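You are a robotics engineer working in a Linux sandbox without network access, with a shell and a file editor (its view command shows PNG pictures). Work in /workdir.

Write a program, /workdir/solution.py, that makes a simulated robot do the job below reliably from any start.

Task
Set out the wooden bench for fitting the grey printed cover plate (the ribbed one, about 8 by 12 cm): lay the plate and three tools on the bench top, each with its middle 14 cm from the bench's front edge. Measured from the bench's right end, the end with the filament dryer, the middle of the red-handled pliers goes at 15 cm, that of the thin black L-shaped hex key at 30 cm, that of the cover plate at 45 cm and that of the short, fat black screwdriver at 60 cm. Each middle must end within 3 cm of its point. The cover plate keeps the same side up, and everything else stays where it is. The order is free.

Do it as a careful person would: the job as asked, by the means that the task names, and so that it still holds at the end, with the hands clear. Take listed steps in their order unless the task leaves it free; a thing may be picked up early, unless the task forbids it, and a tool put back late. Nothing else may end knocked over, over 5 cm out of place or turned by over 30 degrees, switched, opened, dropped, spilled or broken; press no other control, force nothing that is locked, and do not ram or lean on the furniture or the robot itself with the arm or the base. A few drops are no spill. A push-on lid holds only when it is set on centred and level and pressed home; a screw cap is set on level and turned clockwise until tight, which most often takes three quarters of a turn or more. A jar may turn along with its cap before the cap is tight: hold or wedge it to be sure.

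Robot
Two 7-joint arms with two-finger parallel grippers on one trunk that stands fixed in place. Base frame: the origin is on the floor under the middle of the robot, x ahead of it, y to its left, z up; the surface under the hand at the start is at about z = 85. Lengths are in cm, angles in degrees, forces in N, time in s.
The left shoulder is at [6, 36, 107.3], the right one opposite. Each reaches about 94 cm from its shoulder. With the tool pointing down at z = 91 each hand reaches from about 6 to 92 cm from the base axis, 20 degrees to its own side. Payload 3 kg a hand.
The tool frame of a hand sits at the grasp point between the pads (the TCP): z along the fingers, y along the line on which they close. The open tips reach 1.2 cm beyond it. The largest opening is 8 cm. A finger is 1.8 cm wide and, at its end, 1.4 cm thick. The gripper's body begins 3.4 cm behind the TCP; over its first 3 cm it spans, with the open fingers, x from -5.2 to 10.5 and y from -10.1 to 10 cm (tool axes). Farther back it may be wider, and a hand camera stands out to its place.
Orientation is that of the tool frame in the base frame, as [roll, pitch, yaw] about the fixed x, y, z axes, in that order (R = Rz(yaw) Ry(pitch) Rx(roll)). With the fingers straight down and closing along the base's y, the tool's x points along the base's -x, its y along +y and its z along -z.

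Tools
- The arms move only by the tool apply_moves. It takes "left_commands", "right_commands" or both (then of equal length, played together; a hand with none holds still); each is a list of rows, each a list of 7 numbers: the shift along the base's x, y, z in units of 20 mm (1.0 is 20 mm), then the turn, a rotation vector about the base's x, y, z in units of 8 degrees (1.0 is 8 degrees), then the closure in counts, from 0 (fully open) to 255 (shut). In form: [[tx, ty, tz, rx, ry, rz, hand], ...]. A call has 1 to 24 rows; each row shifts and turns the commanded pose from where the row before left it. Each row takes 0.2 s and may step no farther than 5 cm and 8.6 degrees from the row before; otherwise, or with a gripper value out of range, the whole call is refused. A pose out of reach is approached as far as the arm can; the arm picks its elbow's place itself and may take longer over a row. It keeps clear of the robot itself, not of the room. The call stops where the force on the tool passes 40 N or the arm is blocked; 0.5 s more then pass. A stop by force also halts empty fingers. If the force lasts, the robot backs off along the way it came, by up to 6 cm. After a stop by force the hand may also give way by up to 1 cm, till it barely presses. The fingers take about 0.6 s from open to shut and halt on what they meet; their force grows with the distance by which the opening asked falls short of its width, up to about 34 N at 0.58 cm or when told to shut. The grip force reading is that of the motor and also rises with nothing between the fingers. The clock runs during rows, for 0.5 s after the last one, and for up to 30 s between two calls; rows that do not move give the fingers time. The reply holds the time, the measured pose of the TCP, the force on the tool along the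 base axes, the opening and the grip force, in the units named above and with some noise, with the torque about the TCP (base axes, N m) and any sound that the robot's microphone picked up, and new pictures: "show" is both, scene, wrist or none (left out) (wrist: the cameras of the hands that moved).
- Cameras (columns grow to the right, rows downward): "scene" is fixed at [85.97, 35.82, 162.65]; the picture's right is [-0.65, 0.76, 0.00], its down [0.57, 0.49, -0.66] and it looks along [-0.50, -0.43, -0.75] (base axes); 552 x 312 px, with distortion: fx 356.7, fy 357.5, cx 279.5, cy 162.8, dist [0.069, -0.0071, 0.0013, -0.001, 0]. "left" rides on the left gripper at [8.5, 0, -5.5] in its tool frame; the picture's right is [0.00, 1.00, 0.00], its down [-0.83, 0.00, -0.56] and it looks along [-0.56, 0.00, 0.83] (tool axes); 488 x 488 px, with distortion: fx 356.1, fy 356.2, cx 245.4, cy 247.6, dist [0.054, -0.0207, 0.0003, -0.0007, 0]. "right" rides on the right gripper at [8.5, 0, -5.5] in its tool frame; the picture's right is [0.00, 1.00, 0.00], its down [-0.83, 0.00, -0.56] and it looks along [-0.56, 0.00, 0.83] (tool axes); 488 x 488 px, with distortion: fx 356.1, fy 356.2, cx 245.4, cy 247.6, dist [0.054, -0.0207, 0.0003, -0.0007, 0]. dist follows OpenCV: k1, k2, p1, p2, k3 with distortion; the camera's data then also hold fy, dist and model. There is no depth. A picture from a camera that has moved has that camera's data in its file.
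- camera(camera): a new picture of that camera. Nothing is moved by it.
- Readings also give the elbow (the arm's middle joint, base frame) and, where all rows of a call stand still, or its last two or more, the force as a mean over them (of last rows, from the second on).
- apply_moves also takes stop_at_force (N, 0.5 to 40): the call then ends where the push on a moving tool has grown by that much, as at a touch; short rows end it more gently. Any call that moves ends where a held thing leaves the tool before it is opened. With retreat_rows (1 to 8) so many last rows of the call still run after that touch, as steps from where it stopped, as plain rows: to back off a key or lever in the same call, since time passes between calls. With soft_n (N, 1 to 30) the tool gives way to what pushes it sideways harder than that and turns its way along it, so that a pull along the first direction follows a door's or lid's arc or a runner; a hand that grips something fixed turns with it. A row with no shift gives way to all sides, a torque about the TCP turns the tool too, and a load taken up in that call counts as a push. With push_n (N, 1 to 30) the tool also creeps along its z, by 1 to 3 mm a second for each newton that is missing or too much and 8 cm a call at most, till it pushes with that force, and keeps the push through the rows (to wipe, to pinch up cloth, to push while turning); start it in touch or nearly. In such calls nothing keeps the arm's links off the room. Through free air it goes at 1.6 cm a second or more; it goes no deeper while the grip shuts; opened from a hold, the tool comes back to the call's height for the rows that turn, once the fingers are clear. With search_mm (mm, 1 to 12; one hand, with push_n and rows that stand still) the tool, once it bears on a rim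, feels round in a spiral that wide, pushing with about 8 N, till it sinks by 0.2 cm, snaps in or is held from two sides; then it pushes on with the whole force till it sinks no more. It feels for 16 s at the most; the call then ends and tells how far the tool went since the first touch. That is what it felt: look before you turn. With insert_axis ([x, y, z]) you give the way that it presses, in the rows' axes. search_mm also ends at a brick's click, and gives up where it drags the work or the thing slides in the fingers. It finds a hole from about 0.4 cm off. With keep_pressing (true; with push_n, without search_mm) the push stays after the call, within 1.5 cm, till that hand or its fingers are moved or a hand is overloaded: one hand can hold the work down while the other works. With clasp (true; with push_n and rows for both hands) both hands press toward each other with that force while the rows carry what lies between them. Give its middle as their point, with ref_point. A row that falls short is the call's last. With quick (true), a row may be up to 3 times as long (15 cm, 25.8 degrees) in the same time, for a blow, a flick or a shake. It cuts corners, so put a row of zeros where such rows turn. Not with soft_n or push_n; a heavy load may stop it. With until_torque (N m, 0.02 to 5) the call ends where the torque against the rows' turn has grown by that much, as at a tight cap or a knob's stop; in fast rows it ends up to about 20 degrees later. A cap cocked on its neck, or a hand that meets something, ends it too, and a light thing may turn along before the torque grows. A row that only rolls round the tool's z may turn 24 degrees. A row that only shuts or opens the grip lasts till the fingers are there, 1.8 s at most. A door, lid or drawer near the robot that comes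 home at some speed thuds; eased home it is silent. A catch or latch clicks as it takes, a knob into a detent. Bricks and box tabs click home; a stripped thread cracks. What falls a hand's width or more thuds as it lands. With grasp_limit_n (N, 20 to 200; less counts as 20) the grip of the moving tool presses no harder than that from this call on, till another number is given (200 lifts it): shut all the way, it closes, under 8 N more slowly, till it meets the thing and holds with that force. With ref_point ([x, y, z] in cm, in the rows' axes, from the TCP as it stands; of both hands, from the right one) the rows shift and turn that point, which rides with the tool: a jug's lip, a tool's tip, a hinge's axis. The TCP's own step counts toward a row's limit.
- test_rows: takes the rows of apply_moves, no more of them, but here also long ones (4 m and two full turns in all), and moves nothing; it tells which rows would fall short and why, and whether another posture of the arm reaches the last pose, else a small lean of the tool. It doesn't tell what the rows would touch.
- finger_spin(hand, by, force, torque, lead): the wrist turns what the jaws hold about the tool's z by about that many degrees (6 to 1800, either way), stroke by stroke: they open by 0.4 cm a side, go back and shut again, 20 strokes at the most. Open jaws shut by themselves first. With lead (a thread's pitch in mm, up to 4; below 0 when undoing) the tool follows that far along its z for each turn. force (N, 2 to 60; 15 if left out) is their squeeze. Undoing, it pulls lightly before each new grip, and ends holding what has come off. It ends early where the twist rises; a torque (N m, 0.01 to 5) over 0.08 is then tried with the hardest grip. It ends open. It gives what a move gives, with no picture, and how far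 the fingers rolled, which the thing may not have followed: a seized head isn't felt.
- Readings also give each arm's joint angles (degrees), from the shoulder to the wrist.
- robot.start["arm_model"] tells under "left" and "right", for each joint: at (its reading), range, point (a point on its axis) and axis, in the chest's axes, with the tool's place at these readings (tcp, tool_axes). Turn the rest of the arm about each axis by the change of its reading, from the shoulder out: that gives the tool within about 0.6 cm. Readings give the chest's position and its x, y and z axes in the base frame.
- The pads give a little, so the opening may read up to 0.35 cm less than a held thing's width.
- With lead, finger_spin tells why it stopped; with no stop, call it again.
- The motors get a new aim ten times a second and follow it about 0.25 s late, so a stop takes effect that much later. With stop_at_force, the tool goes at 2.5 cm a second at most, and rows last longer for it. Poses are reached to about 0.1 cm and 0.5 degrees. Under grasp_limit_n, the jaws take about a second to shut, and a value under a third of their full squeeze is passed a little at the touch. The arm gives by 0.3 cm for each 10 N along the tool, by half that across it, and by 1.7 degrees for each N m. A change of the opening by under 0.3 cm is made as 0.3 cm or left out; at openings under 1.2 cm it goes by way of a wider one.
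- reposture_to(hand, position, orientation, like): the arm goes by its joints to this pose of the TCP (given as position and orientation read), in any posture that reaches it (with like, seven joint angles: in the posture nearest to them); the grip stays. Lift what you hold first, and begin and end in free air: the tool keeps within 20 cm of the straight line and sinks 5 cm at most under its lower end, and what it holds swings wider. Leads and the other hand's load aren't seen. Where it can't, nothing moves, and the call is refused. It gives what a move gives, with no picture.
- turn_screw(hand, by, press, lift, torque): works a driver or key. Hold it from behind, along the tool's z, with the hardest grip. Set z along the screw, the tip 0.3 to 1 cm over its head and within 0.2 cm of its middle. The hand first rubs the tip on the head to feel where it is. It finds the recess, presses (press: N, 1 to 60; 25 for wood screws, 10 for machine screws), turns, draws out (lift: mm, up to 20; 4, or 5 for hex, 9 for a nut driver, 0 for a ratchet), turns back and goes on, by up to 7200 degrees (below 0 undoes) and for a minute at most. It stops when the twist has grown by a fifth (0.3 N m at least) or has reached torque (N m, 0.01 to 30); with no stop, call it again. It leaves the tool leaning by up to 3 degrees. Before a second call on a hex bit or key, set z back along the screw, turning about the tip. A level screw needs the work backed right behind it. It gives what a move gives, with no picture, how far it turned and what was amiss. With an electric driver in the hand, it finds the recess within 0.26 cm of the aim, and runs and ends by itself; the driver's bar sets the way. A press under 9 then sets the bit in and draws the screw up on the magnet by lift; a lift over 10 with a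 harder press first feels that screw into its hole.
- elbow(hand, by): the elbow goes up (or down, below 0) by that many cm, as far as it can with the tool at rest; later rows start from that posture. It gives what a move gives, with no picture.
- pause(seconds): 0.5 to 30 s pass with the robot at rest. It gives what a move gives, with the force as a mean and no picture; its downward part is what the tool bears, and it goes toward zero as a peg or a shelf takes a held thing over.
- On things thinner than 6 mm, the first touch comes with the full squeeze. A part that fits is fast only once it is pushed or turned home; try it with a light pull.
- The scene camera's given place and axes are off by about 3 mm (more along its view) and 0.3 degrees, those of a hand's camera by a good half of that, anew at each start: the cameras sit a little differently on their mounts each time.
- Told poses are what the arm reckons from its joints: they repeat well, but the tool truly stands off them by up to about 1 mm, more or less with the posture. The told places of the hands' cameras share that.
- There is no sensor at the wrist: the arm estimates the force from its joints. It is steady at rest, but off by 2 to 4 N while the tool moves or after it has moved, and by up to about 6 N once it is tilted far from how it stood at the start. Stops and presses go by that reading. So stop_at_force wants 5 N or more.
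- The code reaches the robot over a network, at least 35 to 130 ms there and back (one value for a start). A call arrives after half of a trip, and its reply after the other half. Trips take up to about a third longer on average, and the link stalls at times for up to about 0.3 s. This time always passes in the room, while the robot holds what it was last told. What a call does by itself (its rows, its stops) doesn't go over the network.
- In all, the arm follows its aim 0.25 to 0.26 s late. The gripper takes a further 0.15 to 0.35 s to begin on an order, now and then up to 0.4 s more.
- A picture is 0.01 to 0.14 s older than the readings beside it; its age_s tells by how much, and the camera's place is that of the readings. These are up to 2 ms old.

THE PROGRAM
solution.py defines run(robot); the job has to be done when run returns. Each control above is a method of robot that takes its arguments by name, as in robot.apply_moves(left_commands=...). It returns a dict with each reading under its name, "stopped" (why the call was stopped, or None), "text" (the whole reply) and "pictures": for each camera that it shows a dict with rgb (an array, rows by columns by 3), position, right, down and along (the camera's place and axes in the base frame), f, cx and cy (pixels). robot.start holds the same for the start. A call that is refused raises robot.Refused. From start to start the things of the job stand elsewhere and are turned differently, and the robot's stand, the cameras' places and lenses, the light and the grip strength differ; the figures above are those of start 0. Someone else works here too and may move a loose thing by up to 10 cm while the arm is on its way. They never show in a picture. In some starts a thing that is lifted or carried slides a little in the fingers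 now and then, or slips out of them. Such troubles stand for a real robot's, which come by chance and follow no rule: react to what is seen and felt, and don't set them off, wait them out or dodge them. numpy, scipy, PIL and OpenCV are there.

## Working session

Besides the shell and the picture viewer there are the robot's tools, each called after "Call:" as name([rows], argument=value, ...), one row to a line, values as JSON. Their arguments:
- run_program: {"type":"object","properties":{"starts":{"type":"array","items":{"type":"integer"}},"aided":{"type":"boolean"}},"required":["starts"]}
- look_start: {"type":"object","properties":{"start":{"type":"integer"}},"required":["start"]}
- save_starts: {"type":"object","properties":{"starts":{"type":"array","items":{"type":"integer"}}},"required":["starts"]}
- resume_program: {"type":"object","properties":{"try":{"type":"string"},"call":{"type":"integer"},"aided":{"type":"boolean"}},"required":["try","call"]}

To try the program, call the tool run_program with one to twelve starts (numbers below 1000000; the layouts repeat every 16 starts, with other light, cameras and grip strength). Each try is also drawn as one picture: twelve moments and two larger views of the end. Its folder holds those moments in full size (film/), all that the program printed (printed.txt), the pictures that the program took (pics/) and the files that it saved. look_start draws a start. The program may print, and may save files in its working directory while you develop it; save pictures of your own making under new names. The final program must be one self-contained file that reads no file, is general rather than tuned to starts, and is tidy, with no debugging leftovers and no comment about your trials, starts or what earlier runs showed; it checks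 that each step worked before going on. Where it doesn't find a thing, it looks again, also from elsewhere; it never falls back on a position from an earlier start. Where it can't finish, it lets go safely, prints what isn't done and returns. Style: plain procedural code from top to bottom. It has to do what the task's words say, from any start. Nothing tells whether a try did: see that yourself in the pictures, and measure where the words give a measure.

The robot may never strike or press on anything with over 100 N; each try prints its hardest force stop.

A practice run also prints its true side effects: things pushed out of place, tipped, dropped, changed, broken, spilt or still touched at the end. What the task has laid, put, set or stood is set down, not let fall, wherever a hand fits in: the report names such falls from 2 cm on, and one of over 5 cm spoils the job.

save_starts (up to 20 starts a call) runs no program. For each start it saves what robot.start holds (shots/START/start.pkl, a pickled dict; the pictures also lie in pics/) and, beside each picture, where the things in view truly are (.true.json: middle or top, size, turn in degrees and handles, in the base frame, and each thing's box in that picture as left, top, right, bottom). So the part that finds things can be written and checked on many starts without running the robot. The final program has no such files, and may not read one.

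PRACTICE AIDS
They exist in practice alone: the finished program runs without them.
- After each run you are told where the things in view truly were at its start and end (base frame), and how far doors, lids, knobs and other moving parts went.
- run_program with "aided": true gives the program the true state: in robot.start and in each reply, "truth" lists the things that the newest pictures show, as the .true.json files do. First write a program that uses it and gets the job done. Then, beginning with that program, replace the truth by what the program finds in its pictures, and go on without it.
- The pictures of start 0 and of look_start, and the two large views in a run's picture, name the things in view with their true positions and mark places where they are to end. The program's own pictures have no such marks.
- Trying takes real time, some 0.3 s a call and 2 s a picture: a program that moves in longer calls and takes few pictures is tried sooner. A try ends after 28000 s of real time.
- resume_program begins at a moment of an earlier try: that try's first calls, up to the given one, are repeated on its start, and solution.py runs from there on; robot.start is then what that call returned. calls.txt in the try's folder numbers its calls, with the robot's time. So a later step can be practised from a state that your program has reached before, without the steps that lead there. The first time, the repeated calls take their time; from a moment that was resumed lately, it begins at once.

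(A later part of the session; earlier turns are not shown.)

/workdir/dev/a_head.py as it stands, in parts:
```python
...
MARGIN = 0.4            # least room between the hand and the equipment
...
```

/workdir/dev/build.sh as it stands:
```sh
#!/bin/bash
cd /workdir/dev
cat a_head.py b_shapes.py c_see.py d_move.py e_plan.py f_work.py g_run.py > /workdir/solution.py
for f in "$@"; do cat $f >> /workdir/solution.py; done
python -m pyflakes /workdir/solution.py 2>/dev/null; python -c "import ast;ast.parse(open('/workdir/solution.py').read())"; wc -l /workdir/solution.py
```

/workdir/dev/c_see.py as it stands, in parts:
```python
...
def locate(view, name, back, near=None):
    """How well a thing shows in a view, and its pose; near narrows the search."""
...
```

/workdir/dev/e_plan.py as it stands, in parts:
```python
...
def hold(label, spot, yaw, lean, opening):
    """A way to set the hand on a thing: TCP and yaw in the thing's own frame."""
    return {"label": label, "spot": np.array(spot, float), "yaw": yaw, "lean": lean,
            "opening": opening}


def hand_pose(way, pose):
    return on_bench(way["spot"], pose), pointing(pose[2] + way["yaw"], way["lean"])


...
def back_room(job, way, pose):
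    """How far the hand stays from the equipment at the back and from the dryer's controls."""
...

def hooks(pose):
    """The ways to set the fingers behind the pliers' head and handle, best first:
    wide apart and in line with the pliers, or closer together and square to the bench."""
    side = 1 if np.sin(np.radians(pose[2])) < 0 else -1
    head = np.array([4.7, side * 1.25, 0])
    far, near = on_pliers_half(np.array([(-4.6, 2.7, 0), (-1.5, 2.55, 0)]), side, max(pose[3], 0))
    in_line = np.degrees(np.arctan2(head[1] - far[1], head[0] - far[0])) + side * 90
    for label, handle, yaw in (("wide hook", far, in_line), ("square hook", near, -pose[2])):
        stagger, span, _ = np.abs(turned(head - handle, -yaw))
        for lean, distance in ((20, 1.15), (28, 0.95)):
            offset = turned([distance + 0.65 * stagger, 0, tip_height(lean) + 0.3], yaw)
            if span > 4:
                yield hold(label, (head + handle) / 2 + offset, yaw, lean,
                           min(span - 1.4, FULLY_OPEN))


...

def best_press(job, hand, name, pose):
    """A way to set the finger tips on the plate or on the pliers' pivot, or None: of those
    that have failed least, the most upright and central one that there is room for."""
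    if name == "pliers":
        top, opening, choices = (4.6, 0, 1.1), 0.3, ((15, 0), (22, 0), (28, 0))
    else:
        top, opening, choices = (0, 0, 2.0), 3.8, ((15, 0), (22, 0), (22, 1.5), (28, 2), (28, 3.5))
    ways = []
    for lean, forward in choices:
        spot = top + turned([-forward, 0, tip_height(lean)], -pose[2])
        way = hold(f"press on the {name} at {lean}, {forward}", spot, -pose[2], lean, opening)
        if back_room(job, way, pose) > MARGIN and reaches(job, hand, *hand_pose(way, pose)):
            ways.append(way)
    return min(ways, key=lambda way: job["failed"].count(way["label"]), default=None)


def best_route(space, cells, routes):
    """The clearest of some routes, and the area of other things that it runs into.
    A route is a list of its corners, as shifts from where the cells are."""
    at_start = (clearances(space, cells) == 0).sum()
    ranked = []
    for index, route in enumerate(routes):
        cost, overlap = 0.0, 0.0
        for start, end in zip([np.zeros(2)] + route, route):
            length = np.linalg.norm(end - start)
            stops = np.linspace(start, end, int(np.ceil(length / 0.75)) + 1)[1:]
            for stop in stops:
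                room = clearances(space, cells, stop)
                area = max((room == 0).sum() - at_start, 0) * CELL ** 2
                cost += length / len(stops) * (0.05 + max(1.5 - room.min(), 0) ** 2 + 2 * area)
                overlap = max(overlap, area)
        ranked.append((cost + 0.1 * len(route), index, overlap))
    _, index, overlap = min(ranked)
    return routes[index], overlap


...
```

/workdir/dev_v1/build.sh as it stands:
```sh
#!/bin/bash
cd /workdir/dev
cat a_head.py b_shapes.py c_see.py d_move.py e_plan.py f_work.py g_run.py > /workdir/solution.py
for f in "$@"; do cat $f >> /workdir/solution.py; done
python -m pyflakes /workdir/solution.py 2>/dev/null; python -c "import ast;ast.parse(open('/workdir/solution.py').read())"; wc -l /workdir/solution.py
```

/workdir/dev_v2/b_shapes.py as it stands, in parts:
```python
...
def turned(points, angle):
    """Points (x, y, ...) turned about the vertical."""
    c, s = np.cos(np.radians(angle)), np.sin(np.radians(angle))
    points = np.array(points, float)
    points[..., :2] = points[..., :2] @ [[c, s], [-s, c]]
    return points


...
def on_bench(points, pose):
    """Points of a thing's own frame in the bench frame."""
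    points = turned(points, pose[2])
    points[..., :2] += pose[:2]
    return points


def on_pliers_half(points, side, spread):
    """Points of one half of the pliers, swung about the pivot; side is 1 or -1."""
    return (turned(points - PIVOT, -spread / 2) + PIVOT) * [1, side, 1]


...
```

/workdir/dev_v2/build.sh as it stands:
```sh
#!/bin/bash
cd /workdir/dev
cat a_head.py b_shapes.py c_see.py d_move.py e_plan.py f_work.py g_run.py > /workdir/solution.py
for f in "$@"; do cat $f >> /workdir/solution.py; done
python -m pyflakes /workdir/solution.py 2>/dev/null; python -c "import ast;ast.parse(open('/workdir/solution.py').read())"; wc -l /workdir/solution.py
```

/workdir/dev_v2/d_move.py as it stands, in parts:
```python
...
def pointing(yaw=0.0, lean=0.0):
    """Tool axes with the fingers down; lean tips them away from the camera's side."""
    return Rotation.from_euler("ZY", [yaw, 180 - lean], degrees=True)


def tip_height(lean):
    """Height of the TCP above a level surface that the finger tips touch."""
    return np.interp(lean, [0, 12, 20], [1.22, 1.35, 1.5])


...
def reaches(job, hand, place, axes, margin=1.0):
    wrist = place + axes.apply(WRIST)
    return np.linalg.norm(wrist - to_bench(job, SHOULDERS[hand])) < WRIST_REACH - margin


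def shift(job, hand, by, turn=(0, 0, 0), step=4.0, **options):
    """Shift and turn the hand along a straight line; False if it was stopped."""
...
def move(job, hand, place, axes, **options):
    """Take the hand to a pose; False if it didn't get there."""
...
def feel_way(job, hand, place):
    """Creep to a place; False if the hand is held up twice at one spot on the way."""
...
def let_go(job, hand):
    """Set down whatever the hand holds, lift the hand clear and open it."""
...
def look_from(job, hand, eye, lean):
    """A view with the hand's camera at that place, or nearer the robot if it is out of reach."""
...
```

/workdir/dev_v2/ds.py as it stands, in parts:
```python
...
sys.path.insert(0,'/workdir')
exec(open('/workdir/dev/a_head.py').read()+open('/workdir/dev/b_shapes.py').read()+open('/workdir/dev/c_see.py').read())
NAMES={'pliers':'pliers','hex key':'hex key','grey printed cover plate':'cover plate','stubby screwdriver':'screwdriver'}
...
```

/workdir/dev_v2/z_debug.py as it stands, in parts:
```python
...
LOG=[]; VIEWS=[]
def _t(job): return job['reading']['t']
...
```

```bash
cd /workdir/dev; python - <<'E'
def sub(f,a,b):
    p='/workdir/dev/'+f; s=open(p).read(); assert s.count(a)==1,(f,a,s.count(a)); open(p,'w').write(s.replace(a,b))
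s=open('e_plan.py').read()
i,j=s.index('def best_press'),s.index('def best_route')
s=s[:i]+'''def presses(name, pose):
    """The ways to set the finger tips on top of the plate or the pliers, best first."""
    if name == "pliers":
        handle = on_pliers_half(np.array([0.7, 1.68, 1.55]), -back_half(pose), max(pose[3], 0))
        opening = 0.3
        choices = [(top, lean, 0) for top in ((4.6, 0, 1.1), handle) for lean in (15, 22, 28)]
    else:
        opening = 3.8
        choices = [((0, 0, 2.0), lean, forward)
                   for lean, forward in ((15, 0), (22, 0), (22, 1.5), (28, 2), (28, 3.5))]
    for rank, (top, lean, forward) in enumerate(choices):
        spot = top + turned([-forward, 0, tip_height(lean)], -pose[2])
        yield hold(f"press {rank} on the {name}", spot, -pose[2], lean, opening)


def best_press(job, hand, name, pose):
    """Of the presses that there is room for, the best of those that have failed least, or None."""
    ways = [way for way in presses(name, pose)
            if back_room(job, way, pose) > MARGIN and reaches(job, hand, *hand_pose(way, pose))]
    return min(ways, key=lambda way: job["failed"].count(way["label"]), default=None)


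'''+s[j:]
open('e_plan.py','w').write(s)
sub('e_plan.py','''def hooks(pose):''','''def back_half(pose):
    """The side of the pliers whose handle lies farther back on the bench."""
    return 1 if np.sin(np.radians(pose[2])) < 0 else -1


def hooks(pose):''')
sub('e_plan.py','''    side = 1 if np.sin(np.radians(pose[2])) < 0 else -1
    head''','''    side = back_half(pose)
    head''')
E
python t_enum.py | head -4 | cut -c1-300
cat > z_push.py <<'E'
# practice only: shove the pliers toward the console before the job begins
_lo=lay_out
def lay_out(job):
    rng=np.random.default_rng(int(job["robot"].start['pictures']['scene']['rgb'].astype(int).sum()))
    mode=MODES[rng.integers(len(MODES))]
    for step in mode:
        view=look_from(job,"right",(17,24,28),0)
        sc,pose=locate(view,"pliers",job["back"],near=(30,24))
        if step=='head': pts=[(5.5,-1.2,0)]; op=0.3
        elif step=='handle': pts=[(-6.5,-2.7,0)]; op=0.3
        elif step=='both': pts=[(5,-1.2,0),(-4,-2.7,0)]; op=7.5
        if step=='side':
            at=on_bench(np.array([11.5,0,0.]),pose); at[2]=1.8; axes=pointing(0,20); job["opening"]["right"]=0.3
            continue
        P=on_bench(np.array(pts,float),pose); at=P.mean(0); at[0]=P[:,0].min()-2.0; at[2]=1.85
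        axes=pointing(0,24); job["opening"]["right"]=op
        move(job,"right",at+[-3,0,10],axes); move(job,"right",at+[0,0,2],axes); feel_way(job,"right",at)
        end={'head':rng.uniform(35.3,36.3),'handle':rng.uniform(32.0,33.0),'both':rng.uniform(32.0,33.3)}[step]
        shift(job,"right",(end-at[0],rng.uniform(-.5,2.0),0),step=.7,stop_at_force=12)
        shift(job,"right",(-1,0,0)); let_go(job,"right")
    LOG.append(f'######## prelude {mode} done at t{_t(job)}')
    _lo(job)
MODES=[['head'],['head'],['handle'],['both'],['both','head']]
E
bash build.sh z_debug.py z_push.py; awk 'length>100' a_head.py b_shapes.py c_see.py d_move.py e_plan.py f_work.py g_run.py
```

```text
45 {'wide hook': 117, 'head': 19, 'handles': 262, 'square hook': 26, 'press': 76}
[('press', 32, 19, -39, 0), ('press', 32, 21, -89, 25), ('press', 32, 21, -36, 0), ('press', 32, 21, -36, 25), ('press', 32, 22, -116, 10), ('press', 32, 22, -87, 25), ('press', 32, 24, -41, 0), ('press', 32, 25, -46, 25), ('press', 32, 25, -42, 10), ('press', 32, 26, -108, 10), ('press', 32, 26, -1
50 {'handles': 260, 'wide hook': 113, 'press': 92, 'head': 8, 'square hook': 27}
[('press', 32, 18, -46, 25), ('press', 32, 18, -45, 0), ('press', 32, 19, -48, 25), ('press', 32, 19, -44, 10), ('press', 32, 20, -36, 25), ('press', 32, 22, -113, 10), ('press', 32, 24, -110, 25), ('press', 32, 25, -103, 25), ('press', 32, 25, -46, 10), ('press', 32, 25, -37, 0), ('press', 32, 26, 
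957 /workdir/solution.py
```

Call:
resume_program(try="021_start66", call=19, aided=true)

```text
start 66: the program ran to its end; ended at 31 s after 5 calls; force stops 0; side effects: none; picture: runs/024_start66/film.png
truly, at the start (base frame, cm): pliers middle [76.8, -20.2, 85.8], turned -82.0 degrees; finishing bench top top [73.0, 46.0, 85.0], turned -90.0 degrees; grey printed cover plate middle [71.3, -3.8, 86.0], turned 0.0 degrees; stubby screwdriver middle [69.1, 10.9, 86.6], turned -90.0 degrees; hex key middle [53.1, 28.0, 85.2], turned 0.0 degrees; brass insert of the green block middle [76.5, 25.0, 86.6], slid to 0.0 (shut 0.0, open 0.6); green printed block middle [76.5, 25.0, 85.7], turned -90.0 degrees; brass insert of the grey block middle [77.5, 17.0, 86.6], slid to 0.0 (shut 0.0, open 0.6); brass insert of the white block middle [77.0, 33.0, 86.6], slid to 0.0 (shut 0.0, open 0.6); grey printed block middle [77.5, 17.0, 85.7], turned -90.0 degrees; white printed block middle [77.0, 33.0, 85.7], turned -90.0 degrees; sanding block middle [79.0, 6.0, 86.5], turned -5.0 degrees; support scrap middle [74.5, 47.3, 86.0], turned -97.0 degrees; yellow scrap tray middle [77.5, 46.5, 87.0], turned 0.0 degrees; support scrap middle [77.5, 46.5, 86.0], turned -88.0 degrees; support scrap middle [80.5, 45.7, 86.0], turned -79.0 degrees
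truly, at the end (base frame, cm): pliers middle [77.6, -25.0, 85.8], turned -46.0 degrees; finishing bench top top [73.0, 46.0, 85.0], turned -90.0 degrees; grey printed cover plate middle [71.3, -3.8, 86.0], turned 0.0 degrees; stubby screwdriver middle [69.1, 10.9, 86.6], turned -90.0 degrees; hex key middle [53.1, 28.0, 85.2], turned 0.0 degrees; orange desiccant cartridge middle [77.0, -36.0, 86.5], turned -30.0 degrees; dryer dial middle [84.4, -20.0, 88.7], turned to -35.0 degrees (shut -35.0, open 35.0); dryer start key middle [84.6, -35.0, 88.8], slid to -0.0 (shut 0.0, open 0.3)
truly, parts that move: brass insert of the green block slides from 0 (shut) to 6 (open) mm: 0 at the start, 0 to 0 on the way, 0 at the end; brass insert of the grey block slides from 0 (shut) to 6 (open) mm: 0 at the start, 0 to 0 on the way, 0 at the end; brass insert of the white block slides from 0 (shut) to 6 (open) mm: 0 at the start, 0 to 0 on the way, 0 at the end; insert press handle slides from 0 (shut) to 60 (open) mm: -0 at the start, -0 to -0 on the way, -0 at the end; dryer dial turns from -35 (shut) to 35 (open) degrees: -35 at the start, -35 to -35 on the way, -35 at the end; dryer start key slides from 0 (shut) to 3 (open) mm: -0 at the start, -0 to -0 on the way, -0 at the end; dryer lid turns from 0 (shut) to 100 (open) degrees: -0 at the start, -0 to -0 on the way, -0 at the end
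Traceback (most recent call last):
  File "solution.py", line 924, in run
    try: _run(robot)
         ~~~~^^^^^^^
  File "solution.py", line 877, in run
    lay_out(job)
    ~~~~~~~^^^^^
  File "solution.py", line 938, in lay_out
    rng=np.random.default_rng(int(job["robot"].start['pictures']['scene']['rgb'].astype(int).sum()))
                                  ~~~~~~~~~~~~~~~~~~~~~~~~~~~~~~^^^^^^^^^
KeyError: 'scene'
```

```bash
cd /workdir; bash dev/build.sh z_debug.py
```

```text
934 /workdir/solution.py
```

Call:
resume_program(try="021_start66", call=19, aided=true)

```text
start 66: the program ran to its end; ended at 277 s after 157 calls; force stops 0; side effects: none; picture: runs/025_start66/film.png
truly, at the start (base frame, cm): pliers middle [76.8, -20.2, 85.8], turned -82.0 degrees; finishing bench top top [73.0, 46.0, 85.0], turned -90.0 degrees; grey printed cover plate middle [71.3, -3.8, 86.0], turned 0.0 degrees; stubby screwdriver middle [69.1, 10.9, 86.6], turned -90.0 degrees; hex key middle [53.1, 28.0, 85.2], turned 0.0 degrees; brass insert of the green block middle [76.5, 25.0, 86.6], slid to 0.0 (shut 0.0, open 0.6); green printed block middle [76.5, 25.0, 85.7], turned -90.0 degrees; brass insert of the grey block middle [77.5, 17.0, 86.6], slid to 0.0 (shut 0.0, open 0.6); brass insert of the white block middle [77.0, 33.0, 86.6], slid to 0.0 (shut 0.0, open 0.6); grey printed block middle [77.5, 17.0, 85.7], turned -90.0 degrees; white printed block middle [77.0, 33.0, 85.7], turned -90.0 degrees; sanding block middle [79.0, 6.0, 86.5], turned -5.0 degrees; support scrap middle [74.5, 47.3, 86.0], turned -97.0 degrees; yellow scrap tray middle [77.5, 46.5, 87.0], turned 0.0 degrees; support scrap middle [77.5, 46.5, 86.0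], turned -88.0 degrees; support scrap middle [80.5, 45.7, 86.0], turned -79.0 degrees
truly, at the end (base frame, cm): pliers middle [58.3, -28.9, 85.8], turned -62.0 degrees; finishing bench top top [73.0, 46.0, 85.0], turned -90.0 degrees; grey printed cover plate middle [59.0, 1.2, 86.0], turned 0.0 degrees; stubby screwdriver middle [59.1, 15.4, 86.6], turned -93.0 degrees; hex key middle [59.1, -13.9, 85.2], turned 0.0 degrees; heater lead middle [96.9, 19.5, 106.5]; brass insert of the green block middle [76.5, 25.0, 86.6], slid to 0.0 (shut 0.0, open 0.6); insert press handle middle [97.2, 27.5, 104.9], slid to -0.0 (shut 0.0, open 6.0); green printed block middle [76.5, 25.0, 85.7], turned -90.0 degrees; brass insert of the grey block middle [77.5, 17.0, 86.6], slid to 0.0 (shut 0.0, open 0.6); brass insert of the white block middle [77.0, 33.0, 86.6], slid to 0.0 (shut 0.0, open 0.6); dryer dial middle [84.4, -20.0, 88.7], turned to -35.0 degrees (shut -35.0, open 35.0); grey printed block middle [77.5, 17.0, 85.7], turned -90.0 degrees; white printed block middle [77.0, 33.0, 85.7], turned -90.0 degrees; orange desiccant cartridge middle [77.0, -36.0, 86.5], turned -30.0 degrees; dryer start key middle [84.6, -35.0, 88.8], slid to -0.0 (shut 0.0, open 0.3)
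truly, parts that move: brass insert of the green block slides from 0 (shut) to 6 (open) mm: 0 at the start, 0 to 0 on the way, 0 at the end; brass insert of the grey block slides from 0 (shut) to 6 (open) mm: 0 at the start, 0 to 0 on the way, 0 at the end; brass insert of the white block slides from 0 (shut) to 6 (open) mm: 0 at the start, 0 to 0 on the way, 0 at the end; dryer dial turns from -35 (shut) to 35 (open) degrees: -35 at the start, -35 to -35 on the way, -35 at the end; dryer start key slides from 0 (shut) to 3 (open) mm: -0 at the start, -0 to -0 on the way, -0 at the end; insert press handle slides from 0 (shut) to 60 (open) mm: -0 at the start, -0 to -0 on the way, -0 at the end; dryer lid turns from 0 (shut) to 100 (open) degrees: -0 at the start, -0 to -0 on the way, -0 at the end; insert press switch turns from -35 (shut) to 35 (open) degrees: -35 at the start, -35 to -35 on the way, -35 at the end
Attempt 1 at the hex key: slipped out of the fingers.
Done: pliers, last seen 0.2 cm from the goal.
Done: hex key, last seen 0.1 cm from the goal.
Done: screwdriver, last seen 0.7 cm from the goal.
Done: cover plate, last seen 0.1 cm from the goal.
```

```bash
cd /workdir; grep -v truth runs/025_start66/log.txt | head -60 | cut -c1-220
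```

```text
  [find_bench] {'origin': array([ 45.155, -43.875,  85.   ]), 'yaw': np.float64(-1.7763568394002505e-13)} back 40.0
  [match] #4 h45 cover plate [26.05, 39.59, 179.73, 0.0] fit 0.94 shown 0.75
  [survey] t36.0 n2 {'pliers': [33.1, 19.4, 313.78, 1.49], 'cover plate': [26.02, 40.04, -0.15, 0.0], 'hex key': [8.06, 71.77, 0.12, 0.0], 'screwdriver': [23.98, 54.6, 268.65, 0.0]}
  [match] #5 h26 pliers [33.14, 19.38, 313.98, 1.61] fit 0.94 shown 1.00
  [best_grip] right pliers None 
  [best_hook] right None 
  [best_route] [[-5, 0]] overlap 0.00
  [best_press] right pliers press 0 on the pliers spot [4.6, 0.0, 2.51] yaw -314 lean 15 open 0.3
  [best_route] [[-5.0, 0.0]] overlap 0.00
  [match] #6 h13 pliers [33.22, 19.34, 314.34, 1.73] fit 0.87 shown 0.75
  [match] #7 h10 pliers [33.23, 19.32, 315.54, 0.84] fit 0.87 shown 0.69
  [shift] t50.9 right by [0.51, -0.08, -2.05] -> [36.28, 16.07, 4.49] gap 0.31 F [0.5, -0.9, 0.2] 
  [shift] t52.4 right by [0.06, 0.01, -1.38] -> [36.28, 16.03, 3.08] gap 0.31 F [0.7, -1.4, 0.3] 
  [shift] t55.3 right by [0.06, 0.05, -1.37] -> [36.35, 16.02, 2.52] gap 0.31 F [1.7, -0.7, 1.8] stopped in row 11 (right hand): the force on the tool changed by as much as was asked; the
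  [shift] t56.1 right by [0.0, 0.0, -0.25] -> [36.35, 16.02, 2.49] gap 0.31 F [0.1, -0.8, 4.9] 
  [shift] t58.8 right by [-5.0, 0.0, 0.0] -> [31.47, 16.07, 2.49] gap 0.31 F [5.2, -2.0, 4.2] 
  [work_on] ==== right pliers: None
  [match] #8 h45 hex key [31.54, 7.95, 150.82, 0.0] fit 0.61 shown 1.00
  [match] #9 h45 cover plate [26.16, 39.58, -0.82, 0.0] fit 0.95 shown 0.62
  [survey] t68.5 n2 {'pliers': [29.37, 19.93, 300.12, 5.67], 'cover plate': [26.04, 40.03, -0.15, 0.0], 'hex key': [7.98, 71.77, -0.11, 0.0], 'screwdriver': [23.95, 54.65, 269.35, 0.0]}
  [match] #10 h26 pliers [29.57, 19.84, 300.68, 5.7] fit 0.98 shown 1.00
  [best_grip] right pliers None 
  [best_hook] right wide hook spot [0.36, 3.33, 1.8] yaw 78 lean 20 open 8.0 clear 5.65 room 3.2
  [match] #11 h12 pliers [29.59, 19.89, 300.9, 5.16] fit 0.96 shown 0.95
  [match] #12 h8 pliers [29.63, 19.91, 301.85, 5.1] fit 0.98 shown 0.86
  [shift] t81.9 right by [0.68, 0.15, -1.94] -> [32.59, 21.27, 3.85] gap 7.96 F [-0.1, -1.8, 0.8] 
  [shift] t83.7 right by [0.04, 0.02, -2.05] -> [32.65, 21.23, 1.76] gap 7.96 F [0.2, -1.1, 1.9] 
  [best_route] [[-5.59, 1.4]] overlap 0.00
  [shift] t86.6 right by [-5.59, 1.4, 0.0] -> [27.12, 22.61, 1.8] gap 7.96 F [3.3, -2.1, 0.6] 
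  [shift] t87.4 right by [0.5, 0.0, 0.0] -> [27.57, 22.63, 1.77] gap 7.96 F [0.7, -0.6, 0.4] 
  [work_on] ==== right pliers: None
  [match] #13 h45 hex key [34.29, 6.43, 329.05, 180.0] fit 0.60 shown 1.00
  [match] #14 h45 cover plate [26.18, 39.49, -0.46, 0.0] fit 0.95 shown 0.62
  [survey] t96.3 n2 {'pliers': [25.18, 20.05, 297.41, -0.13], 'cover plate': [26.11, 39.98, -0.7, 0.0], 'hex key': [8.0, 71.75, 0.0, 0.0], 'screwdriver': [24.03, 54.48, 268.78, 0.0]}
  [match] #15 h26 pliers [25.33, 20.03, 297.91, -0.03] fit 0.96 shown 1.00
  [best_grip] right pliers handles spot [0.6, 0.0, 1.4] yaw -360 lean 0 open 7.2 clear 7.35 room 3.0
  [best_route] [[0.0, 1.5], [-11.33, 1.5], [-11.33, -5.03]] overlap 0.00
  [match] #16 h15 pliers [25.12, 20.15, 296.92, -0.13] fit 0.94 shown 0.90
  [match] #17 h11 pliers [25.09, 20.11, 296.54, -0.19] fit 0.93 shown 0.90
  [shift] t111.1 right by [0.02, -0.05, -2.0] -> [25.64, 19.46, 3.41] gap 7.24 F [0.6, -0.5, 0.7] 
  [shift] t112.9 right by [-0.03, 0.05, -2.01] -> [25.64, 19.49, 1.44] gap 7.24 F [0.5, -0.6, 0.9] 
  [shift] t114.6 right by [0, 0, 0] -> [25.64, 19.48, 1.45] gap 4.76 F [0.6, -0.1, 1.0] 
  [best_route] [[0.0, 1.5], [-11.33, 1.5], [-11.33, -5.03]] overlap 0.00
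  [shift] t115.7 right by [0.0, 0.0, 1.5] -> [25.62, 19.49, 2.9] gap 4.76 F [-0.3, -0.6, -2.9] 
  [shift] t116.5 right by [0.0, 1.5, 0.0] -> [25.7, 21.0, 2.95] gap 4.76 F [0.7, -0.7, -2.6] 
  [shift] t118.3 right by [-11.33, 0.0, 0.0] -> [14.23, 20.98, 2.95] gap 4.76 F [2.4, -0.3, -2.7] 
  [shift] t119.8 right by [0.0, -6.53, 0.0] -> [14.29, 14.5, 2.99] gap 4.76 F [0.0, -0.3, -2.2] 
  [work_on] ==== right pliers: None
  [shift] t121.5 right by [0.0, 0.0, -1.55] -> [14.28, 14.49, 1.59] gap 4.76 F [0.2, -0.8, -1.9] stopped in row 4 (right hand): the force on the tool changed by as much as was asked; the 
  [shift] t122.8 right by [0, 0, 0] -> [14.3, 14.48, 1.61] gap 6.36 F [0.1, -0.7, 0.1] 
  [match] #19 h45 cover plate [26.1, 39.75, -0.26, 0.0] fit 0.94 shown 0.75
  [survey] t132.4 n2 {'pliers': [13.91, 15.15, 297.68, -0.14], 'cover plate': [26.28, 39.92, 0.54, 0.0], 'hex key': [8.0, 71.96, 0.47, 0.0], 'screwdriver': [23.94, 54.75, 268.34, 0.0]}
  [match] #20 h26 hex key [8.08, 71.86, 0.13, 0.0] fit 0.97 shown 1.00
  [best_grip] left hex key long leg at 1.0 spot [1.0, -1.55, 1.22] yaw 0 lean 0 open 3.0 clear 10.00 room 25.7
  [best_route] [[5.92, -41.86]] overlap 0.00
  [match] #21 h15 hex key [8.08, 71.91, 0.4, 0.0] fit 0.92 shown 1.00
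  [match] #22 h11 hex key [8.1, 71.93, -0.28, 0.0] fit 0.94 shown 0.75
  [shift] t146.8 left by [0.02, -0.02, -1.94] -> [9.07, 70.34, 3.24] gap 3.06 F [0.5, 0.8, -0.2] 
  [shift] t148.2 left by [0.02, 0.02, -1.42] -> [9.01, 70.41, 1.84] gap 3.06 F [-0.1, -0.1, -0.1] 
  [shift] t151.2 left by [0.08, -0.05, -1.42] -> [9.12, 70.37, 1.23] gap 3.06 F [-0.1, -0.3, -1.1] stopped in row 12 (left hand): the force on the tool changed by as much as was asked; the 
```

```bash
cd /workdir; bash dev/build.sh z_debug.py z_push.py; cat sm.py
```

```text
957 /workdir/solution.py
import sys,glob,re
for d in sorted(sum([glob.glob(f'/workdir/runs/{a}*') for a in sys.argv[1:]],[])):
    print('#####',d.split('/')[-1])
    try: L=open(d+'/log.txt').read().split('\n')
    except Exception as e: print(e); continue
    for l in L:
        if re.search(r'work_on|FAILED|find_bench|real |best_hook|best_press|best_grip',l) or ('stopped' in l and 'changed by as much' not in l) or ('survey' in l and (' n2 ' not in l or 'None' in l)):
            print(l[:200])
        elif '[match]' in l and ' h45 ' not in l and float(re.search(r'fit ([-\d.]+)',l).group(1))<0.75: print(l)
        elif 'overlap' in l and not l.endswith('0.00'): print(l)
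```

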